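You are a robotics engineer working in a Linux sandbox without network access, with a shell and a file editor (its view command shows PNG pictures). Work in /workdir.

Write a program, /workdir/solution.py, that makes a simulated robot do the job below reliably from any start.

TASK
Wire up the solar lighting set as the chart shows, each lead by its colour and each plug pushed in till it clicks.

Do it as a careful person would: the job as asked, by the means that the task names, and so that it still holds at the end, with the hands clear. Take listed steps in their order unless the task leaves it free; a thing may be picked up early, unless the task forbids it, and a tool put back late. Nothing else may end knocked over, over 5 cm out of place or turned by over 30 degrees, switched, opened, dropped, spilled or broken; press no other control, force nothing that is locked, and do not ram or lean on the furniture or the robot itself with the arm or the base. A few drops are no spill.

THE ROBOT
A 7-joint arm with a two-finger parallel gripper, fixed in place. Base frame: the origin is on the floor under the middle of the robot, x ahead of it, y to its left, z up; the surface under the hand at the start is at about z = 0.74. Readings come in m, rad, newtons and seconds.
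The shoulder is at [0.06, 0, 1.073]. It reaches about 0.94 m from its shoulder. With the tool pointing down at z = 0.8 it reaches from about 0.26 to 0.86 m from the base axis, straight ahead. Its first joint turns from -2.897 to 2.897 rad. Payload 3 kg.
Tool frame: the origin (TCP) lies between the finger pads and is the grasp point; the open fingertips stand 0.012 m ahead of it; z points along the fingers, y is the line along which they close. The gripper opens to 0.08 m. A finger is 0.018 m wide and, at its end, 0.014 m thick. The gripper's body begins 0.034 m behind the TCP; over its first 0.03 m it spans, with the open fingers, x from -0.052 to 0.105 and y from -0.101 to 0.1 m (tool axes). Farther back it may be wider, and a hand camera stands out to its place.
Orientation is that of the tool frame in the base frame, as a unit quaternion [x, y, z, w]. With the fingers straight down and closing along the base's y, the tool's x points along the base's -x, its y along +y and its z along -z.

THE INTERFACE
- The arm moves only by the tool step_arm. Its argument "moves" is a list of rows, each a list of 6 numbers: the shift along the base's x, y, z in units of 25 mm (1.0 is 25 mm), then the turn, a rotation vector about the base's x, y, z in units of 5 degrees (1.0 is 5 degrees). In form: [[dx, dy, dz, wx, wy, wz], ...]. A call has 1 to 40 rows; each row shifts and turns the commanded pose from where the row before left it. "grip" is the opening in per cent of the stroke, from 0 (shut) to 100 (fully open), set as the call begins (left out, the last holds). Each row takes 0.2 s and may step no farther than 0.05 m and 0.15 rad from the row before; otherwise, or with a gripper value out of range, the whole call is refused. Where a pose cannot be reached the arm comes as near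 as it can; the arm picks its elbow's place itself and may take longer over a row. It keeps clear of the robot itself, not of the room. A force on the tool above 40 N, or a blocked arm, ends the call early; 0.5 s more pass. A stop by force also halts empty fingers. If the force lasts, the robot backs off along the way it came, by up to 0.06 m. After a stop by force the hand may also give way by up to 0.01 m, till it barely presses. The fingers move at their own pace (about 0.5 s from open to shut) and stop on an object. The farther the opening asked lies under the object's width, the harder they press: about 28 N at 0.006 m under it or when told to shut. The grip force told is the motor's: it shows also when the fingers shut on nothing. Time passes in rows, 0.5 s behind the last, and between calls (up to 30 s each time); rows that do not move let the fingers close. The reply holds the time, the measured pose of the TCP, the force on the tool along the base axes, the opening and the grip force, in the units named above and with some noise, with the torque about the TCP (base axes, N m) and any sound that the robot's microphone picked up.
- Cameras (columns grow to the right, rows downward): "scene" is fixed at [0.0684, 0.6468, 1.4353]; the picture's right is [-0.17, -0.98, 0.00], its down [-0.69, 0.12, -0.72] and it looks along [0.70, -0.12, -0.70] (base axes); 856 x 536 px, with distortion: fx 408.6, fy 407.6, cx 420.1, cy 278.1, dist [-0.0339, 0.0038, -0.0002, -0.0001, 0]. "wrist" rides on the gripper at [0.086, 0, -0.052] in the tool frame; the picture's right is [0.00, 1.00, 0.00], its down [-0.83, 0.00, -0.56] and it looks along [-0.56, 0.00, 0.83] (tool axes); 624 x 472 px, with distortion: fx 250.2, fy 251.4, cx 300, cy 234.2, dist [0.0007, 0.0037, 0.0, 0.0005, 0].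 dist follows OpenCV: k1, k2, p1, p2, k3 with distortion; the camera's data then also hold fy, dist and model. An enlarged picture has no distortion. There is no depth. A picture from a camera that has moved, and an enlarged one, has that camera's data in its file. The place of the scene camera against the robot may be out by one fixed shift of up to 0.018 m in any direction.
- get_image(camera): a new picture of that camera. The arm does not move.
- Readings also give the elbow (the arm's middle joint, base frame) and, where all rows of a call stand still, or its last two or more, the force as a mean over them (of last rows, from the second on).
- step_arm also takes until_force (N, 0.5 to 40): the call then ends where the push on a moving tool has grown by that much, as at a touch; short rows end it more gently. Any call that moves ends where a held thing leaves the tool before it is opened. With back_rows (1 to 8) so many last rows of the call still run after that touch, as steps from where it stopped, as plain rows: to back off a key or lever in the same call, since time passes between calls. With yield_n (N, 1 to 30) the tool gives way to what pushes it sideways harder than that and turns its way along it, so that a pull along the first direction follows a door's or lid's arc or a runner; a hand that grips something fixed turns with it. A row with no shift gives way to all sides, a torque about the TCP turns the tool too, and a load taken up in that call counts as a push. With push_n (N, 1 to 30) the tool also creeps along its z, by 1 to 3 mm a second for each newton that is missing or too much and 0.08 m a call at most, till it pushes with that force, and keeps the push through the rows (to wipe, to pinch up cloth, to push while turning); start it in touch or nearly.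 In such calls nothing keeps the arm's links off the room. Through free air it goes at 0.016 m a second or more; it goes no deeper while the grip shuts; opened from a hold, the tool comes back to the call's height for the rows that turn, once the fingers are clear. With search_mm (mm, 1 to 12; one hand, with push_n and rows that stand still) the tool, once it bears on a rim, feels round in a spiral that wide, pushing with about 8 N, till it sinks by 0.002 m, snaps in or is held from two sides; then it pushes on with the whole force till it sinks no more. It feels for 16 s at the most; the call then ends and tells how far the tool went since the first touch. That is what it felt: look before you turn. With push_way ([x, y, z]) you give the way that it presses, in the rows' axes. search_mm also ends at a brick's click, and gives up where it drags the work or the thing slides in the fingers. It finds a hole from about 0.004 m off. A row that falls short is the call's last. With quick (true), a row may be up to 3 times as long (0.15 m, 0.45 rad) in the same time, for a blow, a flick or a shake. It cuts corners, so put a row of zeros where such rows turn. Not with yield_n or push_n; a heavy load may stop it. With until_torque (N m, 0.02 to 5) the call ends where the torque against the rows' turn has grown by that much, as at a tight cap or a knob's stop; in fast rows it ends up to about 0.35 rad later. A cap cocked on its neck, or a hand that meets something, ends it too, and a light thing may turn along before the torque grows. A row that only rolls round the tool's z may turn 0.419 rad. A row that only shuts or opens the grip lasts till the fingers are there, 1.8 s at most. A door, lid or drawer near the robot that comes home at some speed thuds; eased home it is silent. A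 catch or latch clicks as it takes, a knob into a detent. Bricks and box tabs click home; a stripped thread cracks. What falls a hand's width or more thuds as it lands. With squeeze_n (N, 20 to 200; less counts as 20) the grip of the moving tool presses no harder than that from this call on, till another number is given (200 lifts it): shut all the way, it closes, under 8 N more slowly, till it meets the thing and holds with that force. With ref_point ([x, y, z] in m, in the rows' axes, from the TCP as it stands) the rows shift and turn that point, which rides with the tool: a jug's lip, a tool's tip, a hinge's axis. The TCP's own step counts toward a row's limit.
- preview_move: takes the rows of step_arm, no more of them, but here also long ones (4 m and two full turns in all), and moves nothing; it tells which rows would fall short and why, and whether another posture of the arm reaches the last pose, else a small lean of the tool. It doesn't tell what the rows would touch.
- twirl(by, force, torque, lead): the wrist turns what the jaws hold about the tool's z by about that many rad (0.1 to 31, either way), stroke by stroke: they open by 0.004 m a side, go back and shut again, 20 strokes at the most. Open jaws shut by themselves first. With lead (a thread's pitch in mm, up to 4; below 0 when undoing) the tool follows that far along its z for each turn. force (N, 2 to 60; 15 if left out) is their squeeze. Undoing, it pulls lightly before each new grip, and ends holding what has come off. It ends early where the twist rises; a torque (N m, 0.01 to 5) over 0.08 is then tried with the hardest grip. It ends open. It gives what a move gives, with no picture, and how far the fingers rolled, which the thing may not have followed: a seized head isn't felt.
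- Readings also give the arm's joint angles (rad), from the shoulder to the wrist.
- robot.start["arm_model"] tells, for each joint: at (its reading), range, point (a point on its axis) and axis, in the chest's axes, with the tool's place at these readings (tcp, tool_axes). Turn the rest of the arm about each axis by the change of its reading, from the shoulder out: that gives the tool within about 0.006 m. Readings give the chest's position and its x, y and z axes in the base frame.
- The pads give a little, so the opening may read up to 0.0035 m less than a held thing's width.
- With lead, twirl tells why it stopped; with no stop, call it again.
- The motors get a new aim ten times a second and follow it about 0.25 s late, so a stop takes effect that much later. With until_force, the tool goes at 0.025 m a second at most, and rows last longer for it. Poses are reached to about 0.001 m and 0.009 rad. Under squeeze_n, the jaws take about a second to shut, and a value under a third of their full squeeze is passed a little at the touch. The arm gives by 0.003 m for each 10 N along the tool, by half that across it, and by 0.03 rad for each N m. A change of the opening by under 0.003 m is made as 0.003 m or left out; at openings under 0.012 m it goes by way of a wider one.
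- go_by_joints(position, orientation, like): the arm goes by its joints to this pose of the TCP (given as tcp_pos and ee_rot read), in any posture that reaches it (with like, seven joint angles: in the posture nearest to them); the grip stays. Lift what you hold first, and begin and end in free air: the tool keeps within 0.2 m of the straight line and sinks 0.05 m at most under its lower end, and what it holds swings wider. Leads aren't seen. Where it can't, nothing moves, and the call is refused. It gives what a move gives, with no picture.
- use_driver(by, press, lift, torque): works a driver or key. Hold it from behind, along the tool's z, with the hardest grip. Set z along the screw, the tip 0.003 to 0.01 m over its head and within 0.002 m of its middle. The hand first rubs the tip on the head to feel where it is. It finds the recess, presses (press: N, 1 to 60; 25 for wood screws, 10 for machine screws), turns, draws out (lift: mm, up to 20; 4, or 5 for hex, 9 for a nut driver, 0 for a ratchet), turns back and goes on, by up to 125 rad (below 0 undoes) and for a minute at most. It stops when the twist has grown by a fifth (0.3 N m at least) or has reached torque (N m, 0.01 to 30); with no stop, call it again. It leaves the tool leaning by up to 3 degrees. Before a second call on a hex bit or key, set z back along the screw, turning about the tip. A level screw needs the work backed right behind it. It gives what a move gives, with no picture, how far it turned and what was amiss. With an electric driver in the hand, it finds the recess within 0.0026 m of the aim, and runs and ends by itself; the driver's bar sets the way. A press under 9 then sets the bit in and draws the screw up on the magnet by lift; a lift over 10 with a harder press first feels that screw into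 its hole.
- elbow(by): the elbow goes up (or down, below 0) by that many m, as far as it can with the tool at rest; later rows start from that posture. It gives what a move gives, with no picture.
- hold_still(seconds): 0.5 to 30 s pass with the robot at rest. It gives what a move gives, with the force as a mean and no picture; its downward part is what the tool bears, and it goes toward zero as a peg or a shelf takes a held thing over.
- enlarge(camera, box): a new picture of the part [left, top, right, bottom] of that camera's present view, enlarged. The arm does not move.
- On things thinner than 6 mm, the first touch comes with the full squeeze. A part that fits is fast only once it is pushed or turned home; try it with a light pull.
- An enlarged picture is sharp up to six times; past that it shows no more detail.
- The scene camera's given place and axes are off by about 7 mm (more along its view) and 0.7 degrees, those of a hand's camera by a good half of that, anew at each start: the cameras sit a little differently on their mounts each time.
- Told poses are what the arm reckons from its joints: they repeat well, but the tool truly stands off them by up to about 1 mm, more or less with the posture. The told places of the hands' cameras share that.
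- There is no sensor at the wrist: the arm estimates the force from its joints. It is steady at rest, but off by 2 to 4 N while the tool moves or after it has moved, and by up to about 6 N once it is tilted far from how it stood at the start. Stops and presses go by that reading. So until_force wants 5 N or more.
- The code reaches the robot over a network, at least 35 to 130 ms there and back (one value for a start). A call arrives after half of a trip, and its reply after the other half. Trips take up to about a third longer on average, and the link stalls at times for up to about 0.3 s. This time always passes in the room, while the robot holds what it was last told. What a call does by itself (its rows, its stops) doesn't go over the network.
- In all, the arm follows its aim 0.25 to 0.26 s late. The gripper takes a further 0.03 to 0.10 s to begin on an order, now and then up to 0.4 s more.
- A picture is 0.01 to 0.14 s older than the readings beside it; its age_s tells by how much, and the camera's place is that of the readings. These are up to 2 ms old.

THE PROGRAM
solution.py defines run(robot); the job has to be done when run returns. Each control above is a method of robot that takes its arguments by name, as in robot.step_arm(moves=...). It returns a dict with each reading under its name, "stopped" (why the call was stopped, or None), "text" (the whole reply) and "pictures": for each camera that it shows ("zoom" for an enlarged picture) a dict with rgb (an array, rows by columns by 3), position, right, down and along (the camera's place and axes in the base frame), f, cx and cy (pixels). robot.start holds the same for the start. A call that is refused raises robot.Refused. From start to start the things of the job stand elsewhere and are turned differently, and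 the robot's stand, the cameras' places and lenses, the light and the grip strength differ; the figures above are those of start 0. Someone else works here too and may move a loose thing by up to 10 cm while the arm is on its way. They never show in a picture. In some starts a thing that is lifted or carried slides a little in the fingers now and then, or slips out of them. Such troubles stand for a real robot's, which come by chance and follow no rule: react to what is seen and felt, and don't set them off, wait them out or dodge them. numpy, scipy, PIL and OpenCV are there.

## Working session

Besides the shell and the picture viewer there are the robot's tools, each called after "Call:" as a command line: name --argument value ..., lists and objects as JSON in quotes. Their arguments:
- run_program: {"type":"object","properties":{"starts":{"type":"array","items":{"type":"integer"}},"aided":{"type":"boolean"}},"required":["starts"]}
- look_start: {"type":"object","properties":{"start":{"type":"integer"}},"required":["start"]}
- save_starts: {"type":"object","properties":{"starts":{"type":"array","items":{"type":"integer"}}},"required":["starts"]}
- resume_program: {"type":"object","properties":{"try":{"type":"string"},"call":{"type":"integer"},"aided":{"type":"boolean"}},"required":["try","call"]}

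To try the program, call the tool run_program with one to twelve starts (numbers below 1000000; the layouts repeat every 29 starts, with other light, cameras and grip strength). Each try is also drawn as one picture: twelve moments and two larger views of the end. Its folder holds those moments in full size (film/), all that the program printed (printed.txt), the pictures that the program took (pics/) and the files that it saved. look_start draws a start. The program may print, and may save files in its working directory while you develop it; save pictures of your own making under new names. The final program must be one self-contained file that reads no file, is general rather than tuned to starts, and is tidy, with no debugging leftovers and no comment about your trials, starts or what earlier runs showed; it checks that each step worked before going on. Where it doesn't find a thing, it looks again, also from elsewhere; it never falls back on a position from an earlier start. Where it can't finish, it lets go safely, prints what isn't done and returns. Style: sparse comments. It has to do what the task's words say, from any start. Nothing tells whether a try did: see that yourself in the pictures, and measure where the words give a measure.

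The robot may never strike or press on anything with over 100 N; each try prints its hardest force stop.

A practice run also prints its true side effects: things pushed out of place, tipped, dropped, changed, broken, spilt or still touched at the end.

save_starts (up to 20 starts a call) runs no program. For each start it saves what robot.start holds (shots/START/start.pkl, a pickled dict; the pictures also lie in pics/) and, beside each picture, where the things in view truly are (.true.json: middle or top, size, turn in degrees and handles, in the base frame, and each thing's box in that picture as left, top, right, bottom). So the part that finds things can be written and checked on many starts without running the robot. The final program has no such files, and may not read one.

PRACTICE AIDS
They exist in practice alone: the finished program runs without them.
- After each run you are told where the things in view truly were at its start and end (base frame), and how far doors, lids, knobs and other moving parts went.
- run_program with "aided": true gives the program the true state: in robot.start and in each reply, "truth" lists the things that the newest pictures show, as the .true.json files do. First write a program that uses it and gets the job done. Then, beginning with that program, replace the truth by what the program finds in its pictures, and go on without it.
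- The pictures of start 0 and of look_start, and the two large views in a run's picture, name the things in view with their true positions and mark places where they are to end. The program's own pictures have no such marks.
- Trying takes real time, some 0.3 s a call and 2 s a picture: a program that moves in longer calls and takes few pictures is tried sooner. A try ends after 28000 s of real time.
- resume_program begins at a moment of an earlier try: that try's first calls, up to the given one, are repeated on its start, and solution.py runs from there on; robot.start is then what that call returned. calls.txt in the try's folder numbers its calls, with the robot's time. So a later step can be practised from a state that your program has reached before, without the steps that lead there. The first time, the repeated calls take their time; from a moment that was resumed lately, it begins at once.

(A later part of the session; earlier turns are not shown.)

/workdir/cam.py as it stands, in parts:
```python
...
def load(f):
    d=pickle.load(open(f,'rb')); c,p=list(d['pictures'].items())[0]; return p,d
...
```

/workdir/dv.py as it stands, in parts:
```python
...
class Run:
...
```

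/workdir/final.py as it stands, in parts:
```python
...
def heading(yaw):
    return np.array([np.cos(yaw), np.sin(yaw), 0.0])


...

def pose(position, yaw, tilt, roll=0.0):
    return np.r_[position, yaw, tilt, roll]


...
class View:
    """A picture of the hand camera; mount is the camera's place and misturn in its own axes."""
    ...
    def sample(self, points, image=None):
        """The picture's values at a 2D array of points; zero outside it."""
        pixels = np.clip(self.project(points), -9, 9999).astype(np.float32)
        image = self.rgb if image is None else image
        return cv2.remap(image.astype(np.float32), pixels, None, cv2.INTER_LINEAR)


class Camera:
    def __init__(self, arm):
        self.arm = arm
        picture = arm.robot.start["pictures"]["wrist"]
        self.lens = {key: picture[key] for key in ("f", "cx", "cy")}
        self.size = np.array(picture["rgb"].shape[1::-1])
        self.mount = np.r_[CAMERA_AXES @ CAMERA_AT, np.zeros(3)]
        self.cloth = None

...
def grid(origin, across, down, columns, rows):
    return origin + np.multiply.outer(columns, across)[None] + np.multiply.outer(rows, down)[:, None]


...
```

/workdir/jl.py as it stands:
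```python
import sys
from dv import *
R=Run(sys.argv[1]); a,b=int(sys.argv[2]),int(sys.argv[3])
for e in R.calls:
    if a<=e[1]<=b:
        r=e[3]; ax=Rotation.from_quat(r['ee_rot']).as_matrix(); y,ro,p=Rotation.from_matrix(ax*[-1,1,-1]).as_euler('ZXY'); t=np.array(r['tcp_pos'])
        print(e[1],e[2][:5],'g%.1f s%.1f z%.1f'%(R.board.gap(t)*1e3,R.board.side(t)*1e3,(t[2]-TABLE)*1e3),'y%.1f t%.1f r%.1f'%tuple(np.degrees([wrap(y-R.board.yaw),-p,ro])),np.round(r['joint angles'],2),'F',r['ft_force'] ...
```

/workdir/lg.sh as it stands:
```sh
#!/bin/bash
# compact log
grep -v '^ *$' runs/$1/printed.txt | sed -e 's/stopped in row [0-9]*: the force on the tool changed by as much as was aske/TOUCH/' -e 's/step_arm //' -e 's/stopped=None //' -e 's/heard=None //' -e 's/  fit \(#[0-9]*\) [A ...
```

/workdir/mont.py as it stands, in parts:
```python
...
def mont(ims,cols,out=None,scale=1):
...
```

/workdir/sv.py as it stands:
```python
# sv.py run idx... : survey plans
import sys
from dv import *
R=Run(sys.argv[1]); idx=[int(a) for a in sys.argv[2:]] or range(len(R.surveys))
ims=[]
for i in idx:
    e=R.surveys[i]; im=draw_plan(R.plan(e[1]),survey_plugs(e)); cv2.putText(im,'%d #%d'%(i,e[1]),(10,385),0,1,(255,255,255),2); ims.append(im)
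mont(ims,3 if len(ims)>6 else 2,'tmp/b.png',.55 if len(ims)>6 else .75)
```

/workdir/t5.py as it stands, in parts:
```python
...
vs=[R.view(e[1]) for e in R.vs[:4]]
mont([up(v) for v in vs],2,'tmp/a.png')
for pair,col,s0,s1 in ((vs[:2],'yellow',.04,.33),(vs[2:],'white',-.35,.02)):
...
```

View /workdir/start0/pics/000_scene.png

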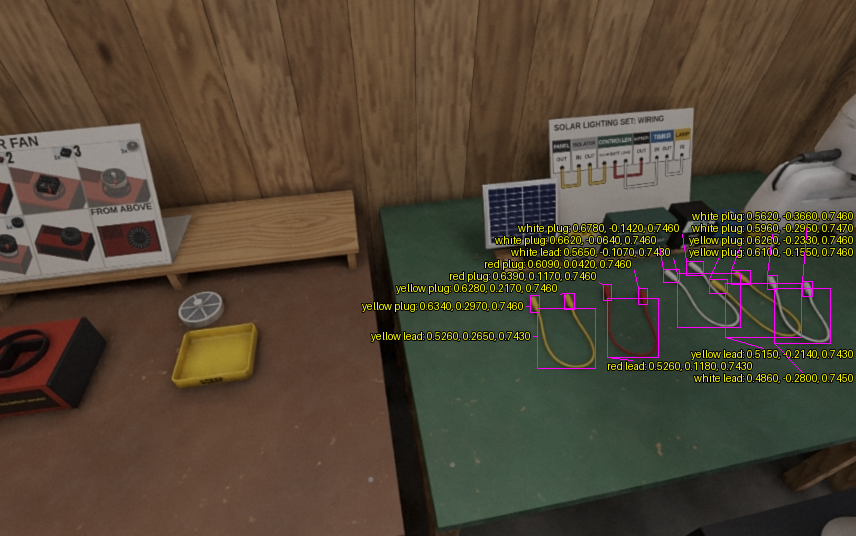

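```bash
cd /workdir && ls runs shots; ls shots/17 shots/17/pics; python3 -c "
import json;d=json.load(open([f for f in __import__('glob').glob('shots/17/pics/*wrist*.true.json')][0]));print(json.dumps(d)[:2500])"; cat mont.py; for r in 013_start17 013_start1; do ./lg.sh $r; done
```

```text
runs:
002_start1
004_start0
005_start0
006_start0
007_start0
008_start0
009_start0
010_start0
010_start16
010_start26
011_start0
012_start0
013_start0
013_start1
013_start17
013_start18

shots:
0
1
10
11
12
13
14
15
16
17
18
19
2
20
21
22
23
24
25
26
27
28
3
4
5
6
7
8
9
shots/17:
pics
start.pkl

shots/17/pics:
000_scene.json
000_scene.png
000_scene.true.json
000_wrist.json
000_wrist.png
000_wrist.true.json
{"time_s": 0.0, "things": [{"name": "yellow lead", "centre": [0.449, -0.252, 0.745], "corners": [[0.543, -0.206, 0.746], [0.392, -0.234, 0.742], [0.396, -0.291, 0.743], [0.516, -0.277, 0.751]], "top_z": 0.751, "box": [10, 159, 114, 250]}, {"name": "yellow plug", "centre": [0.565, -0.2, 0.746], "size": [0.013, 0.013, 0.048], "yaw": -75.0, "tilt": 90, "foot_top_z": [0.74, 0.753], "box": [111, 248, 131, 269]}, {"name": "yellow plug", "centre": [0.537, -0.27, 0.748], "size": [0.013, 0.013, 0.048], "yaw": -73.0, "tilt": 82, "foot_top_z": [0.738, 0.758], "box": [60, 238, 87, 257]}, {"name": "yellow lead", "centre": [0.507, -0.013, 0.744], "corners": [[0.455, 0.017, 0.742], [0.453, -0.045, 0.744], [0.586, -0.051, 0.746], [0.594, 0.027, 0.746]], "top_z": 0.747, "box": [184, 195, 247, 270]}, {"name": "yellow plug", "centre": [0.617, 0.028, 0.746], "size": [0.013, 0.013, 0.048], "yaw": -86.0, "tilt": 90, "foot_top_z": [0.74, 0.753], "box": [243, 270, 252, 288]}, {"name": "yellow plug", "centre": [0.609, -0.051, 0.746], "size": [0.013, 0.013, 0.048], "yaw": -89.0, "tilt": 90, "foot_top_z": [0.739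, 0.754], "box": [202, 267, 212, 285]}, {"name": "red lead", "centre": [0.556, -0.025, 0.744], "corners": [[0.514, 0.02, 0.745], [0.496, -0.039, 0.742], [0.626, -0.085, 0.746], [0.644, -0.011, 0.746]], "top_z": 0.746, "box": [189, 223, 242, 289]}, {"name": "red plug", "centre": [0.666, -0.017, 0.746], "size": [0.013, 0.013, 0.048], "yaw": -104.0, "tilt": 90, "foot_top_z": [0.739, 0.754], "box": [225, 288, 233, 304]}, {"name": "red plug", "centre": [0.648, -0.092, 0.746], "size": [0.013, 0.013, 0.048], "yaw": -108.0, "tilt": 90, "foot_top_z": [0.74, 0.753], "box": [187, 281, 195, 299]}, {"name": "white lead", "centre": [0.535, -0.345, 0.743], "corners": [[0.499, -0.295, 0.742], [0.476, -0.357, 0.742], [0.598, -0.411, 0.746], [0.626, -0.337, 0.746]], "top_z": 0.746, "box": [-2, 213, 66, 284]}, {"name": "white plug", "centre": [0.647, -0.345, 0.746], "size": [0.013, 0.013, 0.048], "yaw": -110.0, "tilt": 90, "foot_top_z": [0.74, 0.753], "box": [61, 283, 72, 300]}, {"name": "white plug", "centre": [0.619, -0.419, 0.746], "size": [0.013, 0.013, 0.048], "yaw": -111.0, "tilt": 90, "foot_top_z": [0.74, 0.753], "box": [13, 272, 27, 290]}, {"name": "white lead", "centre": [0.495, -0.137, 0.744], "corners": [[0.498, -0.082, 0.742], [0.433, -0.129, 0.743], [0.483, -0.243, 0.748], [0.614, -0.144, 0.746]], "top_z": 0.748, "box": [74, 191, 177, 279]}, {"name": "white plug", "centre": [0.635,
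import cv2,numpy as np,sys
def mont(ims,cols,out=None,scale=1):
    h=max(i.shape[0] for i in ims); w=max(i.shape[1] for i in ims)
    rows=(len(ims)+cols-1)//cols
    M=np.zeros((rows*h,cols*w,3),np.uint8)
    for k,i in enumerate(ims):
        r,c=divmod(k,cols); M[r*h:r*h+i.shape[0],c*w:c*w+i.shape[1]]=i
    if scale!=1: M=cv2.resize(M,None,fx=scale,fy=scale,interpolation=cv2.INTER_AREA if scale<1 else cv2.INTER_CUBIC)
    if out: cv2.imwrite(out,M)
    return M
if __name__=='__main__':
    mont([cv2.imread(f) for f in sys.argv[4:]],int(sys.argv[2]),sys.argv[1],float(sys.argv[3]))
   #23 F=[-0.1, 1.0, 2.7] w=0.0799 REACH
board [ 0.7393 -0.2023  0.74  ] 0.05 mount [  0.8734 -42.7136 -93.2424   2.8137   1.1865  -4.3619] cloth [68. 88. 73.] # 27
survey #30 t=40 seated= n=10 
 fit #35 W[g241.2 s-73.4 z5.7 y-66.4 p-3.2] q=0.99 err(fwd -2.1 lat 0.8 z -0.4 yaw -0.4) tilt 87
 fit #40 W[g21.1 s-192.4 z40.3 y-0.9 p1.2] q=0.31 err(fwd -1.2 lat 1.5 z 0.0 yaw -0.8) tilt 90
   #42 stopped=TOUCH F=[-2.5, -1.9, 0.4] w=0.0115 
   #44 stopped=stopped in row 1: it sank and bears again, or is held from two sides;  F=[-2.8, -0.2, 2.9] w=0.0115 
  insert #45 7 False W[g29.0 s-194.9 z39.7 y-0.0 p0.4] [0.6 0.  2.1]
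survey #51 t=83 seated= n=10 
 fit #56 W[g78.0 s-146.3 z6.1 y-19.1 p-0.3] q=0.97 err(fwd -0.7 lat 1.2 z -0.8 yaw -0.1) tilt 90
 fit #61 W[g20.0 s-238.4 z41.9 y0.7 p2.7] q=0.67 err(fwd 1.0 lat 1.1 z 0.2 yaw -0.2) tilt 91
  insert #64 8 True W[g-1.6 s-238.8 z39.7 y0.1 p-0.2] [-0.3 -0.5 -2. ]
survey #72 t=113 seated=8 n=10 
 fit #77 W[g98.2 s51.0 z7.0 y57.7 p0.1] q=0.93 err(fwd -0.2 lat 1.3 z -0.0 yaw -0.3) tilt 90
 fit #82 W[g19.4 s-6.7 z41.9 y0.6 p0.5] q=0.81 err(fwd 0.4 lat 1.8 z -0.3 yaw 0.6) tilt 90
  insert #85 5 True W[g-0.7 s-6.9 z40.7 y0.3 p-0.1] [-0.1  2.  -3.1]
survey #90 t=140 seated=58 n=10 
  DRAW #97 g173 s-215 y-9 by g65 s27
survey #100 t=156 seated=58 n=10 
  DRAW #107 g217 s-196 y-9 by g28 s28
survey #110 t=171 seated=58 n=10 
  DRAW #117 g243 s-174 y-16 by g28 s28
survey #120 t=186 seated=58 n=10 
  DRAW #127 g263 s-155 y-21 by g28 s28
survey #130 t=202 seated=58 n=10 
  DRAW #137 g143 s-178 y-37 by g-37 s-15
survey #140 t=217 seated=58 n=10 
 fit #145 W[g156.6 s-202.4 z6.0 y-75.8 p-4.0] q=0.96 err(fwd -2.0 lat 0.6 z -1.0 yaw 0.2) tilt 86
 fit #150 W[g21.7 s-194.9 z42.7 y-0.1 p2.4] q=0.71 err(fwd 0.2 lat 1.8 z 0.1 yaw -0.1) tilt 91
  insert #153 7 True W[g-1.4 s-194.9 z40.6 y-0.0 p0.2] [ 1.9  1.7 -1.5]
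survey #158 t=245 seated=578 n=10 
 fit #164 R[g77.6 s106.8 z5.9 y-17.8 p-0.3] q=0.85 err(fwd -1.5 lat 0.7 z 0.0 yaw 0.2) tilt 90
 fit #169 R[g21.2 s-106.8 z39.1 y0.3 p0.6] q=0.82 err(fwd -0.3 lat 0.8 z -0.1 yaw 0.3) tilt 90
  insert #172 6 True R[g-1.1 s-106.7 z39.4 y0.0 p0.2] [-4.7  0.4  2.3]
survey #177 t=271 seated=5678 n=10 
  DRAW #184 g105 s132 y48 by g40 s0
survey #187 t=287 seated=5678 n=10 
 fit #192 R[g101.9 s186.5 z6.5 y57.7 p0.1] q=0.96 err(fwd -0.6 lat 0.9 z -0.5 yaw -0.2) tilt 90
 fit #197 R[g21.3 s43.8 z39.2 y0.2 p0.0] q=0.79 err(fwd -0.5 lat 1.4 z -0.8 yaw 0.2) tilt 90
  insert #200 4 True R[g-0.8 s43.3 z39.8 y0.2 p0.3] [0.1 1.6 1.5]
survey #205 t=315 seated=45678 n=10 
  BLOCKED #208 [ 0.0001 -0.0007  0.0032 -0.0024 -0.0002 -0.0061] [1.319, -1.122, -2.075, 2.126, -1.319, 0.85, -0.738]
  DRAW #210 g258 s-126 y47 by g-15 s37
survey #213 t=329 seated=45678 n=10 
 fit #218 Y[g109.9 s235.0 z5.8 y23.0 p-0.6] q=0.99 err(fwd -0.8 lat 0.9 z -1.1 yaw -0.0) tilt 90
 fit #223 Y[g22.0 s298.4 z40.1 y0.2 p2.2] q=0.76 err(fwd -0.4 lat 1.0 z -0.5 yaw 0.2) tilt 91
  insert #226 0 True Y[g-1.2 s298.2 z39.7 y0.2 p-0.1] [-0.4  2.7 -0.4]
survey #231 t=355 seated=045678 n=10 
 fit #236 Y[g121.8 s-6.3 z6.2 y-73.8 p-4.5] q=0.98 err(fwd -2.3 lat -0.2 z -0.5 yaw 2.2) tilt 85
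   #238 F=[1.1, -1.8, 1.5] w=0.0211 REACH
  BLOCKED #238 [ 0.0004 -0.0009  0.0242 -0.0039 -0.0108 -0.0072] [2.55, -0.602, -2.855, 2.091, -1.295, 0.548, 2.08]
  pick #238 False w=0.0211
survey #244 t=374 seated=045678 n=10 
 fit #249 Y[g122.2 s-6.1 z6.5 y-73.8 p-4.5] q=0.99 err(fwd -2.6 lat -0.6 z -0.3 yaw 2.3) tilt 85
   #251 F=[1.6, -1.7, 1.3] w=0.0215 REACH
  BLOCKED #251 [ 0.0013  0.0002  0.0247  0.0118 -0.0068 -0.0131] [2.552, -0.602, -2.854, 2.091, -1.3, 0.55, 2.073]
  pick #251 False w=0.0215
survey #257 t=393 seated=045678 n=10 
  DRAW #264 g138 s61 y-71 by g-0 s70
survey #267 t=410 seated=045678 n=10 
 fit #272 Y[g115.7 s66.7 z6.3 y-73.1 p0.3] q=0.96 err(fwd -2.3 lat -0.3 z -0.8 yaw -0.1) tilt 90
 fit #277 Y[g19.5 s214.9 z40.5 y-0.2 p-1.7] q=0.76 err(fwd 0.1 lat 1.6 z -0.0 yaw 0.8) tilt 89
  insert #280 1 True Y[g-1.2 s215.2 z39.6 y-0.5 p-0.5] [-0.7  2.2 -2.2]
survey #285 t=438 seated=0145678 n=10 
  BLOCKED #288 [-0.0006 -0.0009  0.0037 -0.0058  0.0137 -0.0069] [1.173, -1.44, -1.895, 2.115, -1.559, 1.133, -0.656]
  DRAW #290 g257 s-127 y44 by g-38 s92
survey #293 t=451 seated=0145678 n=10 
  BLOCKED #296 [ 0.0007 -0.0006  0.0042 -0.0017  0.0119 -0.0077] [1.557, -1.335, -1.99, 1.843, -1.445, 1.0, -0.03]
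  DRAW #298 g142 s-113 y12 by g92 s38
survey #301 t=465 seated=0145678 n=10 
  BLOCKED #304 [-0.0003 -0.0011  0.0037 -0.0034  0.0087 -0.0056] [1.175, -1.456, -1.878, 2.08, -1.515, 1.196, -1.159]
  DRAW #306 g263 s-137 y70 by g-0 s70
survey #309 t=480 seated=0145678 n=10 
  BLOCKED #312 [-0.0004 -0.0009  0.0039 -0.0015  0.0099 -0.0067] [1.199, -1.37, -1.929, 2.108, -1.506, 1.073, -0.688]
  DRAW #314 g257 s-131 y45 by g-38 s92
survey #318 t=495 seated=0145678 n=10 
  DRAW #324 g256 s-131 y44 by g-38 s92
survey #327 t=509 seated=0145678 n=10 
   #330 stopped=TOUCH F=[-0.2, -0.6, 5.4] w=0.0215 
  BLOCKED #330 [ 0.0005  0.0009  0.0041  0.0053 -0.0029 -0.0003] [1.616, -1.119, -2.162, 1.881, -1.307, 0.834, 0.642]
  DRAW #332 g166 s-142 y-29 by g-37 s15
END seated [0, 1, 4, 5, 6, 7, 8] calls 332 real 888
board [ 0.7404 -0.1451  0.74  ] 0.06 mount [ -0.9266 -44.8189 -85.6306   6.153    4.633   -3.4419] cloth [75. 95. 77.] # 26
survey #29 t=38 seated= n=10 
 fit #34 Y[g136.9 s230.2 z7.5 y-30.8 p-0.6] q=0.99 err(fwd -1.9 lat 1.2 z 1.7 yaw 0.2) tilt 90
 fit #39 Y[g20.5 s207.2 z39.4 y0.2 p-0.2] q=0.47 err(fwd 0.2 lat 0.0 z -0.6 yaw 0.3) tilt 92
  insert #42 1 True Y[g0.0 s207.4 z39.5 y-0.1 p-0.0] [-1.3 -1.1  2.9]
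survey #47 t=63 seated=1 n=10 
 fit #52 Y[g72.9 s322.6 z8.1 y16.7 p-0.1] q=0.99 err(fwd -0.3 lat 1.1 z 1.2 yaw -0.2) tilt 90
 fit #57 Y[g19.9 s290.7 z39.0 y-0.2 p0.6] q=0.58 err(fwd 0.6 lat 0.7 z -0.2 yaw 0.9) tilt 91
  insert #60 0 True Y[g-0.1 s290.6 z41.1 y-0.2 p0.4] [-3.8  1.3  0.8]
survey #65 t=89 seated=01 n=10 
 fit #70 W[g169.8 s-247.7 z8.6 y31.1 p-0.1] q=0.95 err(fwd -1.7 lat -0.1 z 2.6 yaw 0.2) tilt 90
 fit #75 W[g21.5 s-246.1 z40.6 y0.1 p0.5] q=0.00 err(fwd -1.4 lat -0.2 z 1.5 yaw 0.1) tilt 93
  insert #78 8 True W[g1.1 s-246.6 z40.8 y0.2 p0.5] [-3.  -0.1 -0.1]
survey #83 t=116 seated=018 n=10 
 fit #88 W[g88.9 s-350.4 z8.5 y-20.5 p-0.6] q=0.96 err(fwd -1.0 lat 0.6 z 1.7 yaw 0.5) tilt 90
 fit #93 W[g19.1 s-319.7 z39.7 y-0.0 p-0.2] q=0.39 err(fwd 0.1 lat 0.2 z -0.3 yaw 1.0) tilt 91
  insert #96 9 True W[g1.0 s-319.9 z41.3 y-0.3 p0.3] [ 0.2 -0.9  1.3]
survey #101 t=143 seated=0189 n=10 
 fit #106 Y[g127.8 s-105.0 z7.6 y25.6 p-0.4] q=0.99 err(fwd -0.3 lat 0.2 z 1.7 yaw 179.6) tilt 90
 fit #111 Y[g20.4 s164.5 z40.7 y-0.0 p0.5] q=0.58 err(fwd 0.3 lat 0.4 z -0.4 yaw -180.0) tilt 91
  insert #114 2 True Y[g-0.6 s163.4 z40.1 y-0.1 p0.5] [-3.9 -0.3 -1.6]
   #117 F=[0.3, 0.9, 1.5] w=0.0802 REACH
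   #120 F=[-0.3, -0.6, 1.8] w=0.0802 REACH
   #123 F=[-1.6, 0.8, 2.0] w=0.0802 REACH
   #127 F=[-0.8, 1.1, 0.3] w=0.0802 REACH
survey #129 t=182 seated=0128 n=8 
  UNREACHABLE #130
  UNREACHABLE #131
  UNREACHABLE #132
  UNREACHABLE #133
  UNREACHABLE #134
  UNREACHABLE #135
   #137 stopped=stopped in row 9: the force on the tool passed its limit at 40 N (the  F=[-1.8, 1.5, 2.6] w=0.0213 
  BLOCKED #137 [0.0709 0.1855 0.0029 0.0017 0.522  0.0037] [0.305, 0.791, -0.236, 1.819, 2.473, 0.087, -2.255]
  DRAW #139 g129 s-53 y-1 by g15 s-37
survey #151 t=210 seated=0128 n=10 HIDDEN W[g9.2 s-343.4 z6.5 y-4.7 p0.0]
  DRAW #158 g107 s-102 y50 by g15 s37
survey #170 t=239 seated=0128 n=10 HIDDEN W[g11.2 s-341.7 z6.5 y-4.7 p0.0]
 fit #175 Y[g164.0 s-109.8 z8.6 y-134.4 p2.9] q=0.89 err(fwd -1.6 lat 0.2 z 0.8 yaw 179.6) tilt 93
   #176 F=[0.3, 1.6, 0.6] w=0.0213 REACH
  BLOCKED #176 [-0.002  -0.0036  0.134   0.4974 -0.1384 -0.0097] [2.534, -0.389, -2.859, 2.066, -0.768, 0.84, 2.065]
  pick #176 False w=0.0213
   #179 F=[0.1, 0.5, 0.5] w=0.0255 REACH
survey #192 t=278 seated=0128 n=10 HIDDEN W[g9.6 s-344.2 z6.5 y-4.7 p0.0]
 fit #197 Y[g164.7 s-110.0 z9.1 y-134.5 p2.9] q=0.83 err(fwd -0.9 lat -0.1 z 1.4 yaw 179.6) tilt 93
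   #198 F=[0.5, 0.2, 1.9] w=0.0209 REACH
  BLOCKED #198 [-0.0009 -0.0006  0.1345  0.4928 -0.1424 -0.0032] [2.532, -0.387, -2.854, 2.07, -0.766, 0.836, 2.075]
  pick #198 False w=0.0209
   #201 F=[-0.2, 0.8, 1.4] w=0.0251 REACH
survey #214 t=316 seated=0128 n=10 HIDDEN W[g8.5 s-343.6 z6.5 y-4.7 p0.0]
  DRAW #221 g120 s-69 y41 by g-0 s70
survey #233 t=348 seated=0128 n=10 HIDDEN W[g9.4 s-342.6 z6.5 y-4.7 p0.0]
  BLOCKED #236 [-0.0004  0.0001  0.0036 -0.0016  0.0081 -0.0006] [1.998, -1.215, -2.477, 1.208, -0.737, 0.867, -0.332]
  DRAW #238 g93 s-339 y-4 by g37 s15
survey #250 t=377 seated=0128 n=10 HIDDEN W[g7.6 s-345.5 z6.5 y-15.0 p0.0]
   #255 heard=pop F=[1.1, 0.1, 2.1] w=0.0030 
  DRAW #257 g89 s-329 y2 by g49 s50
survey #260 t=395 seated=0128 n=10 
 fit #265 W[g45.1 s-291.2 z7.5 y-4.6 p-8.7] q=0.90 err(fwd -1.0 lat 0.8 z 1.8 yaw 0.4) tilt 82
 fit #270 W[g21.9 s-319.7 z41.5 y-0.1 p0.3] q=0.00 err(fwd -0.6 lat 0.2 z 0.4 yaw -0.0) tilt 91
  insert #273 9 True W[g0.1 s-319.6 z40.6 y-0.2 p0.2] [-3.7  0.5 -1.6]
survey #278 t=421 seated=01289 n=10 
 fit #283 W[g90.1 s-28.4 z7.2 y15.5 p-0.0] q=0.86 err(fwd -0.5 lat 0.4 z 0.2 yaw -0.4) tilt 90
 fit #288 W[g20.1 s-203.5 z42.0 y0.0 p0.9] q=0.47 err(fwd 1.9 lat 0.4 z -0.2 yaw 0.1) tilt 90
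  insert #291 7 True W[g-0.5 s-203.0 z40.8 y-0.2 p0.3] [-4.1  0.1 -0.1]
survey #296 t=448 seated=012789 n=10 
 fit #301 W[g87.8 s45.5 z7.2 y33.1 p0.1] q=0.86 err(fwd 0.1 lat 0.9 z 0.2 yaw 0.2) tilt 90
 fit #306 W[g21.7 s-13.3 z40.9 y-0.2 p-0.3] q=0.72 err(fwd 0.2 lat 0.6 z -0.0 yaw -0.1) tilt 91
  insert #309 5 True W[g-1.3 s-14.5 z40.7 y-0.2 p0.0] [-1.9 -0.2 -0.1]
survey #314 t=474 seated=0125789 n=10 
  BLOCKED #317 [-0.      0.0003  0.0056 -0.0057  0.0057 -0.0121] [0.211, 0.698, -0.45, 2.073, 0.834, 0.476, -1.536]
  DRAW #319 g128 s-14 y37 by g53 s129
survey #322 t=488 seated=0125789 n=10 
  DRAW #329 g115 s-5 y15 by g-0 s40
survey #332 t=504 seated=0125789 n=10 
  DRAW #339 g177 s-63 y-15 by g54 s-129
survey #342 t=521 seated=0125789 n=10 
   #345 stopped=TOUCH F=[0.5, -0.2, -0.3] w=0.0209 
  BLOCKED #345 [ 0.0021 -0.0015  0.0116 -0.0067  0.0061  0.0047] [0.192, 0.656, -0.445, 2.145, 0.82, 0.4, -0.944]
  DRAW #347 g149 s-30 y2 by g-54 s129
survey #350 t=534 seated=0125789 n=10 
   #353 stopped=TOUCH F=[-0.1, 2.6, 0.2] w=0.0213 
  BLOCKED #353 [ 0.0005 -0.0011  0.0109 -0.003   0.006  -0.0004] [0.208, 0.66, -0.457, 2.147, 0.831, 0.398, -0.93]
  DRAW #355 g148 s-30 y1 by g-54 s129
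survey #358 t=546 seated=0125789 n=10 
  DRAW #365 g146 s-30 y3 by g-54 s129
survey #368 t=562 seated=0125789 n=10 
 fit #373 Y[g171.8 s24.5 z8.6 y-121.5 p0.2] q=0.81 err(fwd -1.6 lat -0.2 z 1.5 yaw 179.6) tilt 90
 fit #378 Y[g22.1 s86.5 z37.5 y-0.4 p-0.7] q=0.71 err(fwd -0.3 lat 0.5 z -0.3 yaw -179.3) tilt 89
   #380 stopped=TOUCH F=[-4.3, 0.4, 1.2] w=0.0110 
  insert #383 3 False Y[g27.7 s87.3 z41.5 y0.1 p0.4] [ 0.2 -0.1  0.3]
survey #390 t=617 seated=0125789 n=10 
 fit #395 Y[g61.5 s81.6 z7.4 y-3.0 p-0.9] q=1.00 err(fwd -0.8 lat 1.2 z 0.6 yaw -179.9) tilt 90
 fit #400 Y[g20.9 s84.4 z39.7 y-0.5 p-1.5] q=0.67 err(fwd -0.1 lat 0.4 z -0.9 yaw 179.6) tilt 91
  insert #403 3 True Y[g-0.4 s85.3 z40.0 y-0.1 p-0.6] [-3.8  1.7 -0.8]
survey #408 t=642 seated=01235789 n=10 
 fit #413 R[g106.7 s-77.4 z6.2 y49.1 p-4.0] q=1.00 err(fwd -0.5 lat 0.1 z 0.3 yaw 0.1) tilt 86
 fit #418 R[g21.6 s-115.1 z40.4 y-0.7 p4.1] q=0.88 err(fwd 0.4 lat -0.0 z 0.3 yaw 0.4) tilt 93
   #420 stopped=TOUCH F=[-3.3, 1.6, -1.2] w=0.0110 
  insert #423 6 True R[g-1.2 s-114.7 z40.0 y-0.1 p-3.3] [-1.2  1.5  0.8]
END seated [0, 1, 2, 3, 5, 6, 7, 8, 9] calls 425 real 1056
```

```bash
cd /workdir && cat > lay.py <<'E'
import json,glob,numpy as np,cv2
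from mont import mont
ims=[]
for s in range(29):
    T={}
    for f in glob.glob('shots/%d/pics/*.true.json'%s):
        for x in json.load(open(f))['things']: T[(x['name'],tuple(x['centre']))]=x
    im=np.full((230,460,3),60,np.uint8)
    things=list(T.values())
    if s==0: print([ (x['name'],x['centre']) for x in things if 'plug' not in x['name'] and 'lead' not in x['name']])
    dev={x['name']:np.array(x['centre']) for x in things}
    ims.append((s,things))
import pickle; pickle.dump(ims,open('tmp/lay.pkl','wb'))
E
python3 lay.py; python3 sv.py 013_start1 0 2 4 5 6 13 14 16 18 20 21 23
```

```text
[]
```

View /workdir/tmp/b.png

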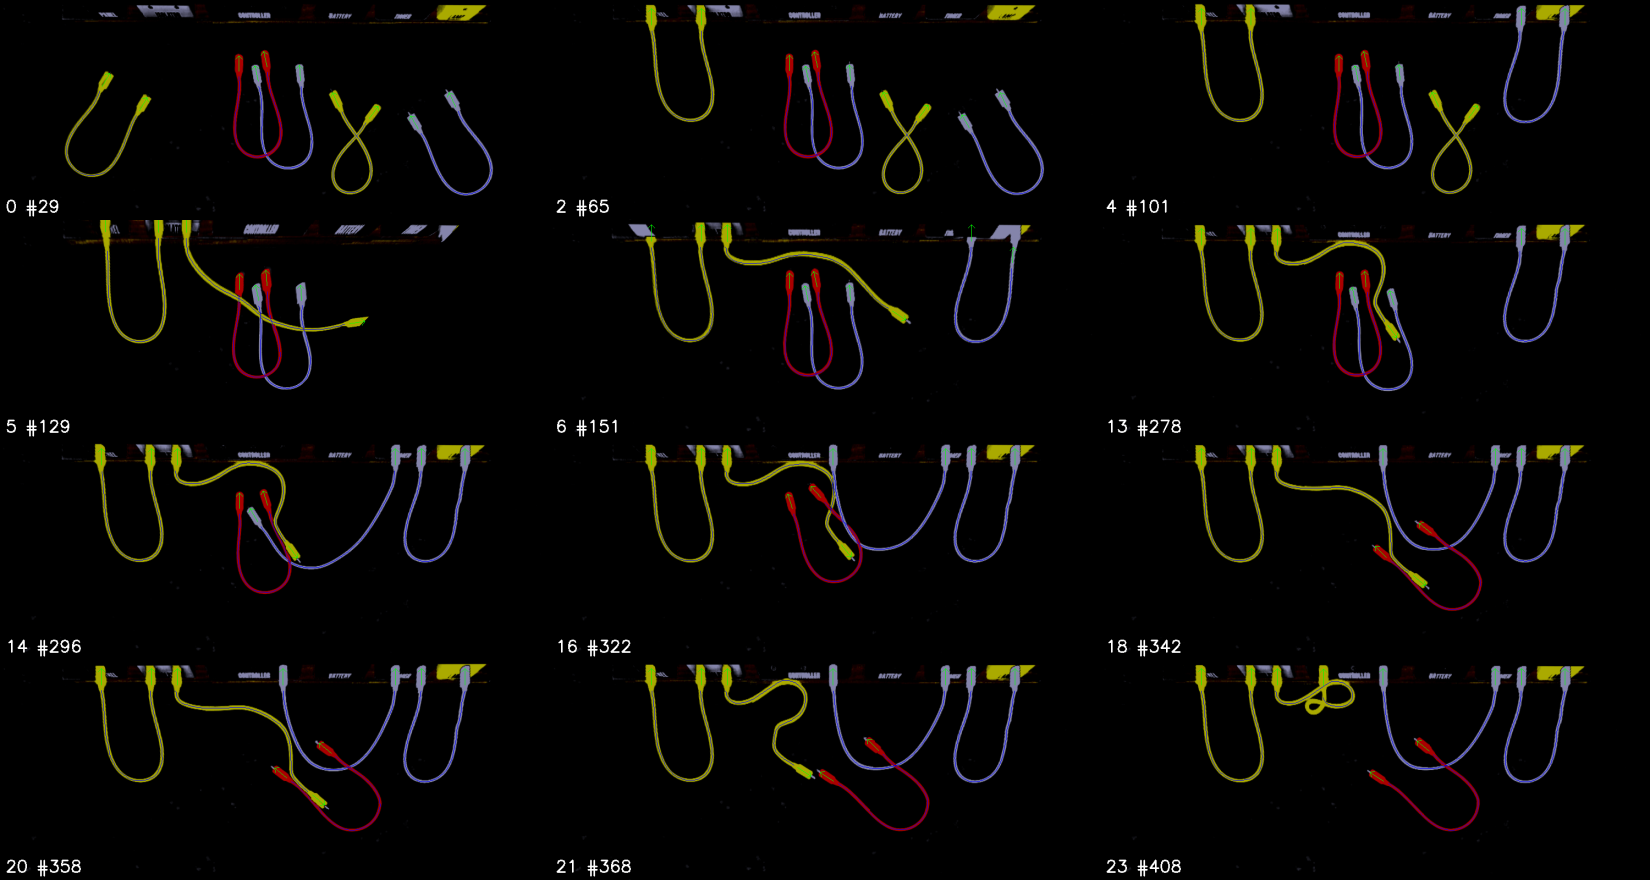

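```bash
cd /workdir && cat > lay.py <<'E'
import json,glob,numpy as np,cv2,pickle,sys
from dv import *
ims=[]
for s in range(29):
    st=pickle.load(open('shots/%d/start.pkl'%s,'rb'))
    T={}
    for f in sorted(glob.glob('shots/%d/pics/*.true.json'%s)):
        for x in json.load(open(f))['things']: T[(x['name'],tuple(x['centre']))]=x
    things=list(T.values())
    pl=[x for x in things if 'plug' in x['name']]
    P=np.array([x['centre'] for x in pl])
    d=np.linalg.svd(P[:,:2]-P[:,:2].mean(0))[2][1]; d*=np.sign(d@P[:,:2].mean(0)); yaw=np.arctan2(d[1],d[0]); yaw=np.round(yaw/(np.pi/4))*np.pi/4
    a,l=heading(yaw),heading(yaw+np.pi/2); c=P.mean(0)
    pts=grid(np.r_[c[:2],.744]+.2*a+.55*l,-l,-a,np.arange(0,1.1,.002),np.arange(0,.5,.002))
    p=st['pictures']['wrist']; v=View(p,np.array(p['position']),np.zeros(6)); w=v.sample(pts)
    p=st['pictures']['scene']; 
    loc=(pts-np.array(p['position']))@np.array([p['right'],p['down'],p['along']]).T; xy=loc[...,:2]/loc[...,2:]; r2=(xy**2).sum(-1,keepdims=True); k=p.get('dist',[0,0])
    px=xy*(1+k[0]*r2+k[1]*r2**2)*[p['f'],p.get('fy',p['f'])]+[p['cx'],p['cy']]
    sc=cv2.remap(p['rgb'].astype(np.float32),px.astype(np.float32),None,cv2.INTER_LINEAR)
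    im=np.where(w.sum(-1,keepdims=True)>0,w,sc)
    im=np.ascontiguousarray(np.clip(im*110/np.median(im[...,1]),0,255).astype(np.uint8)[...,::-1])
    cv2.putText(im,'%d yaw%d base a%.2f l%.2f n%d'%(s,np.degrees(yaw),-c@a,-c@l,len(pl)),(5,240),0,.6,(255,255,255),2)
    ims.append(im)
mont(ims[:15],3,'tmp/a.png'); mont(ims[15:],3,'tmp/b.png')
E
python3 lay.py
```

```text
(no output)
```

View /workdir/tmp/a.png

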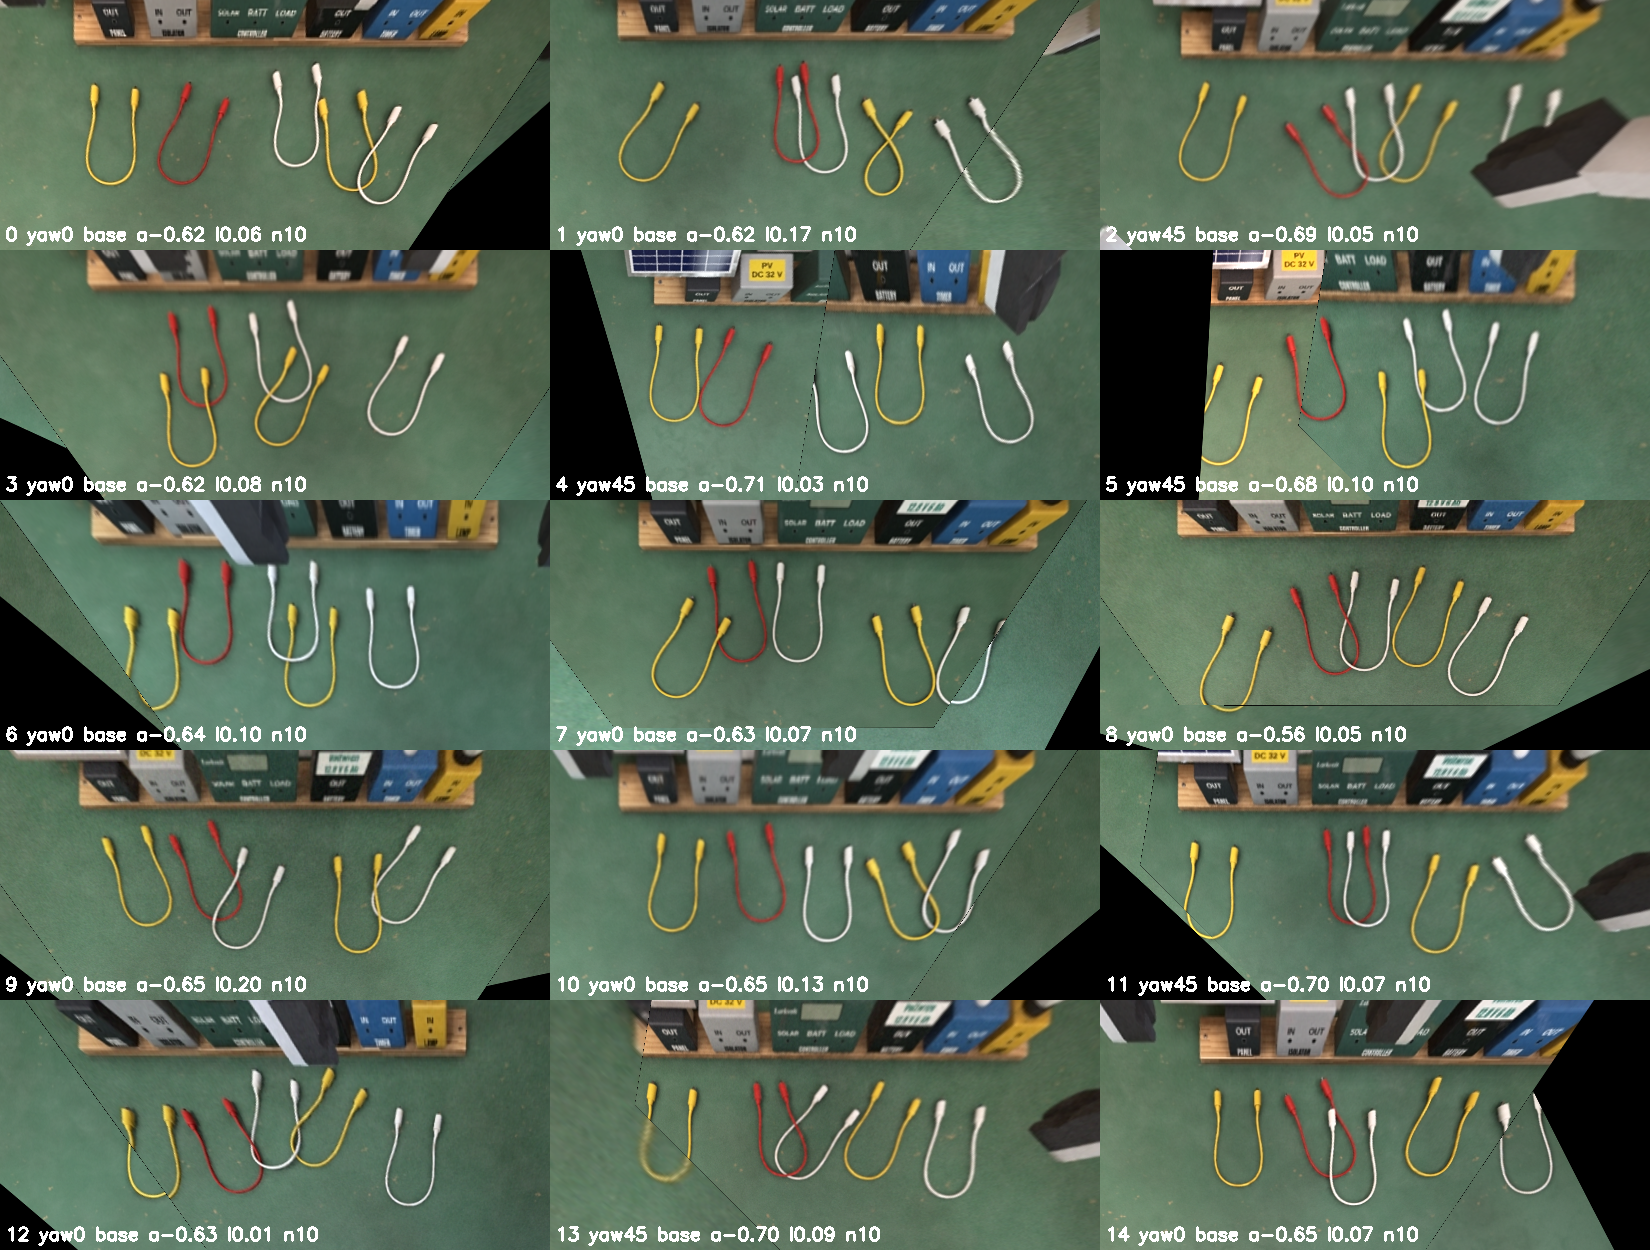

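View /workdir/tmp/b.png

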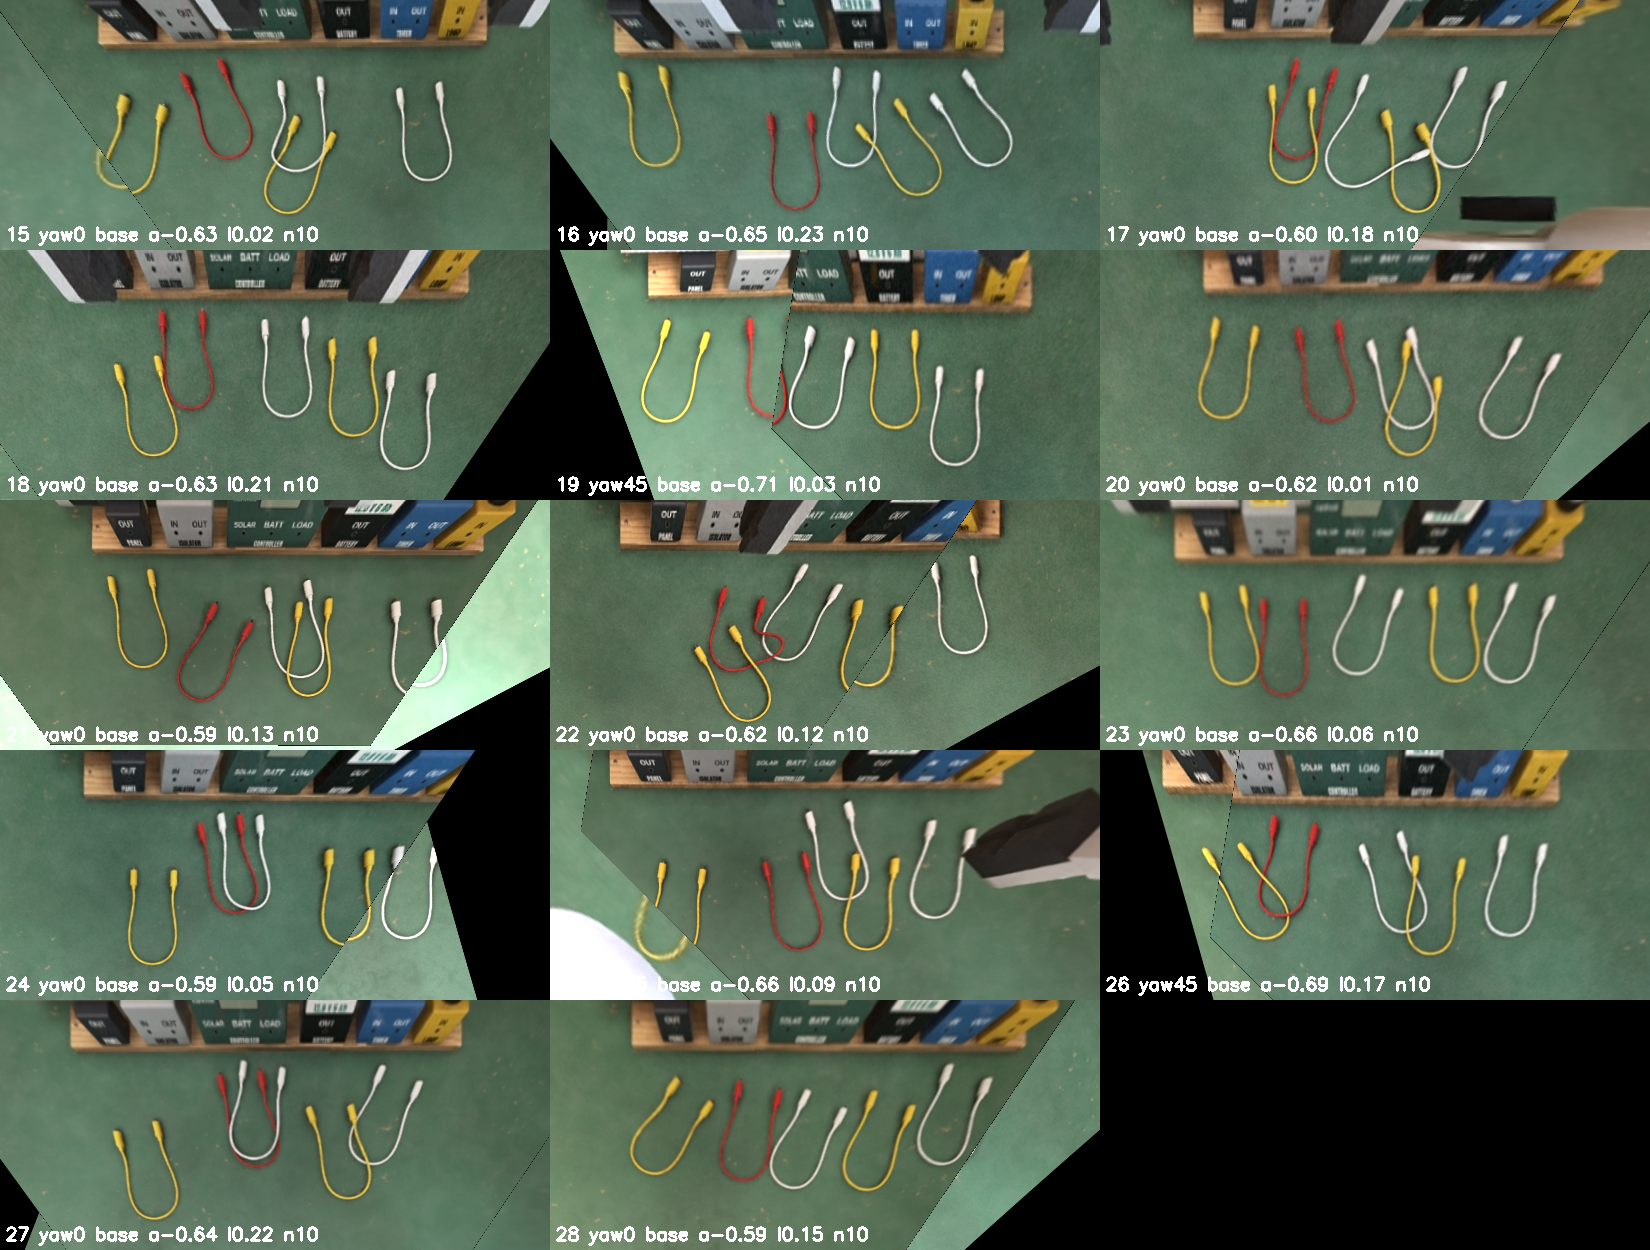

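```bash
cd /workdir && python3 jl.py 013_start1 112 140 | cut -c1-150; python3 - <<'E'
from dv import *
R=Run('013_start1')
for e in R.calls:
    if e[1] in (117,): print(e[3]['text'][:900])
st=pickle.load(open('shots/0/start.pkl','rb')); print(st['arm_model'])
E
grep -n "preview" runs/013_start1/calls.txt | head -3 | cut -c1-300; grep -n "go_by_joints" -r runs/*/calls.txt | head -3 | cut -c1-300
```

```text
112 step_ g34.9 s164.0 z50.1 y-0.1 t32.6 r0.0 [ 0.14  0.76  0.04  1.74  2.1  -0.13 -1.98] F [-1.1, 0.6, -0.6] w11.8   
113 step_ g23.1 s163.5 z49.8 y-0.1 t32.0 r-0.1 [ 0.02  0.81  0.19  1.68  2.01 -0.22 -1.97] F [-20.8, 0.8, 2.1] w11.8 snap  
114 step_ g23.1 s163.5 z49.6 y-0.1 t32.5 r-0.1 [ 0.05  0.8   0.15  1.69  2.02 -0.19 -1.96] F [-3.9, -0.3, -1.6] w11.8   
115 step_ g22.5 s164.3 z50.7 y-0.1 t32.5 r-0.1 [ 0.04  0.8   0.16  1.69  2.02 -0.2  -1.96] F [-0.3, 1.4, 0.2] w24.7   
116 step_ g74.6 s164.5 z174.3 y-0.1 t32.5 r-0.2 [-0.27  0.5   0.52  1.89  2.19 -0.38 -2.2 ] F [1.7, 1.4, 2.1] w24.7   
117 step_ g106.2 s131.5 z215.5 y-0.1 t24.0 r0.1 [-0.3   0.44  0.37  1.75  2.85 -0.57 -2.92] F [0.3, 0.9, 1.5] w80.2   REACH
120 step_ g97.1 s188.8 z213.5 y-0.2 t24.4 r-0.1 [-0.08  0.46  0.25  1.71  2.84 -0.58 -2.79] F [-0.3, -0.6, 1.8] w80.2   REACH
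123 step_ g98.5 s46.6 z211.9 y-0.1 t25.4 r-0.1 [-0.55  0.5   0.48  1.7   2.86 -0.56 -3.11] F [-1.6, 0.8, 2.0] w80.2   REACH
126 step_ g209.0 s216.8 z212.2 y-0.1 t25.5 r-0.1 [-0.31  0.17  0.63  2.2   2.57 -0.43 -2.37] F [-0.4, 0.1, 1.8] w80.2   
127 step_ g223.6 s183.5 z237.7 y-0.2 t19.8 r0.0 [-0.56  0.15  0.75  2.14  2.84 -0.57 -2.74] F [-0.8, 1.1, 0.3] w80.2   REACH
137 step_ g58.2 s132.7 z16.3 y-0.7 t35.6 r0.2 [ 0.3   0.79 -0.24  1.82  2.47  0.09 -2.26] F [-1.8, 1.5, 2.6] w21.3  STOP 
138 step_ g58.7 s133.3 z16.2 y-0.6 t35.6 r0.2 [ 0.31  0.79 -0.24  1.82  2.48  0.09 -2.26] F [-2.1, -0.8, 1.4] w25.5   
139 step_ g88.0 s133.8 z146.2 y-0.6 t35.6 r0.2 [ 0.1   0.43  0.03  2.03  2.22 -0.11 -2.12] F [-0.6, 1.5, 2.0] w25.5   
140 step_ g226.5 s1.8 z381.1 y-0.4 t-11.6 r-0.0 [ 0.7  -0.22 -0.92  2.05 -0.21  1.43 -0.13] F [1.1, 0.4, 1.8] w80.2   
t: 169.7
tcp_pos: [0.6341, -0.0137, 0.9555]
ee_rot: [0.001, 0.978, 0.001, 0.208]
ft_force: [0.3, 0.9, 1.5]
wrist_torque: [0.13, -0.09, 0.01]
gripper_width: 0.0802
grasp_force: 0.0
joint angles: [-0.295, 0.445, 0.367, 1.747, 2.848, -0.571, -2.918]
elbow: [0.2651, -0.0321, 1.3248]
out of reach, approached as far as the arm can: row 2 (row 2: joint 5, 6 at its end (1 is at the shoulder); short by 0.015 m and 0.035 rad)
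joints allow a turn about the tool's z of: [4.887, -0.698]
chest position: [0.0001, 0.0001, 1.0728]
chest axes: [[1.0, 0.0, 0.0], [0.0, 1.0, 0.0], [0.0, 0.0, 1.0]]
{'at': [0.34505, -0.68871, -0.03246, 2.6255, -0.02234, 1.20463, 0.32725], 'range': [[-2.86234, 2.86234], [-1.72788, 1.72788], [-2.86234, 2.86234], [0.10472, 3.03687], [-2.86234, 2.86234], [-0.57596, 3.12414], [-3.64774, 2.07694]], 'point': [[0.06, 0.0, 0.0], [0.06, 0.0, 0.0], [-0.129, -0.0679, 0.244], [-0.0682, -0.0489, 0.2964], [0.2998, 0.0743, 0.2359], [0.2998, 0.0743, 0.2359], [0.3831, 0.1026, 0.1289]], 'axis': [[0.0, 0.0, 1.0], [-0.3383, 0.9411, 0.0], [-0.5981, -0.215, 0.772], [-0.3145, 0.949, 0.0207], [0.884, 0.3007, -0.358], [-0.3221, 0.9467, -0.0003], [0.0001, -0.0003, -1.0]], 'slides': [False, False, False, False, False, False, False], 'tcp': [0.3831, 0.1026, 0.0289], 'tool_axes': [[-1.0, -0.0008, -0.0001], [-0.0008, 1.0, -0.0003], [0.0001, -0.0003, -1.0]]}
30:30 40.4 s preview_move
48:48 65.9 s preview_move
66:66 91.3 s preview_move
runs/012_start0/calls.txt:252:252 322.5 s go_by_joints
```

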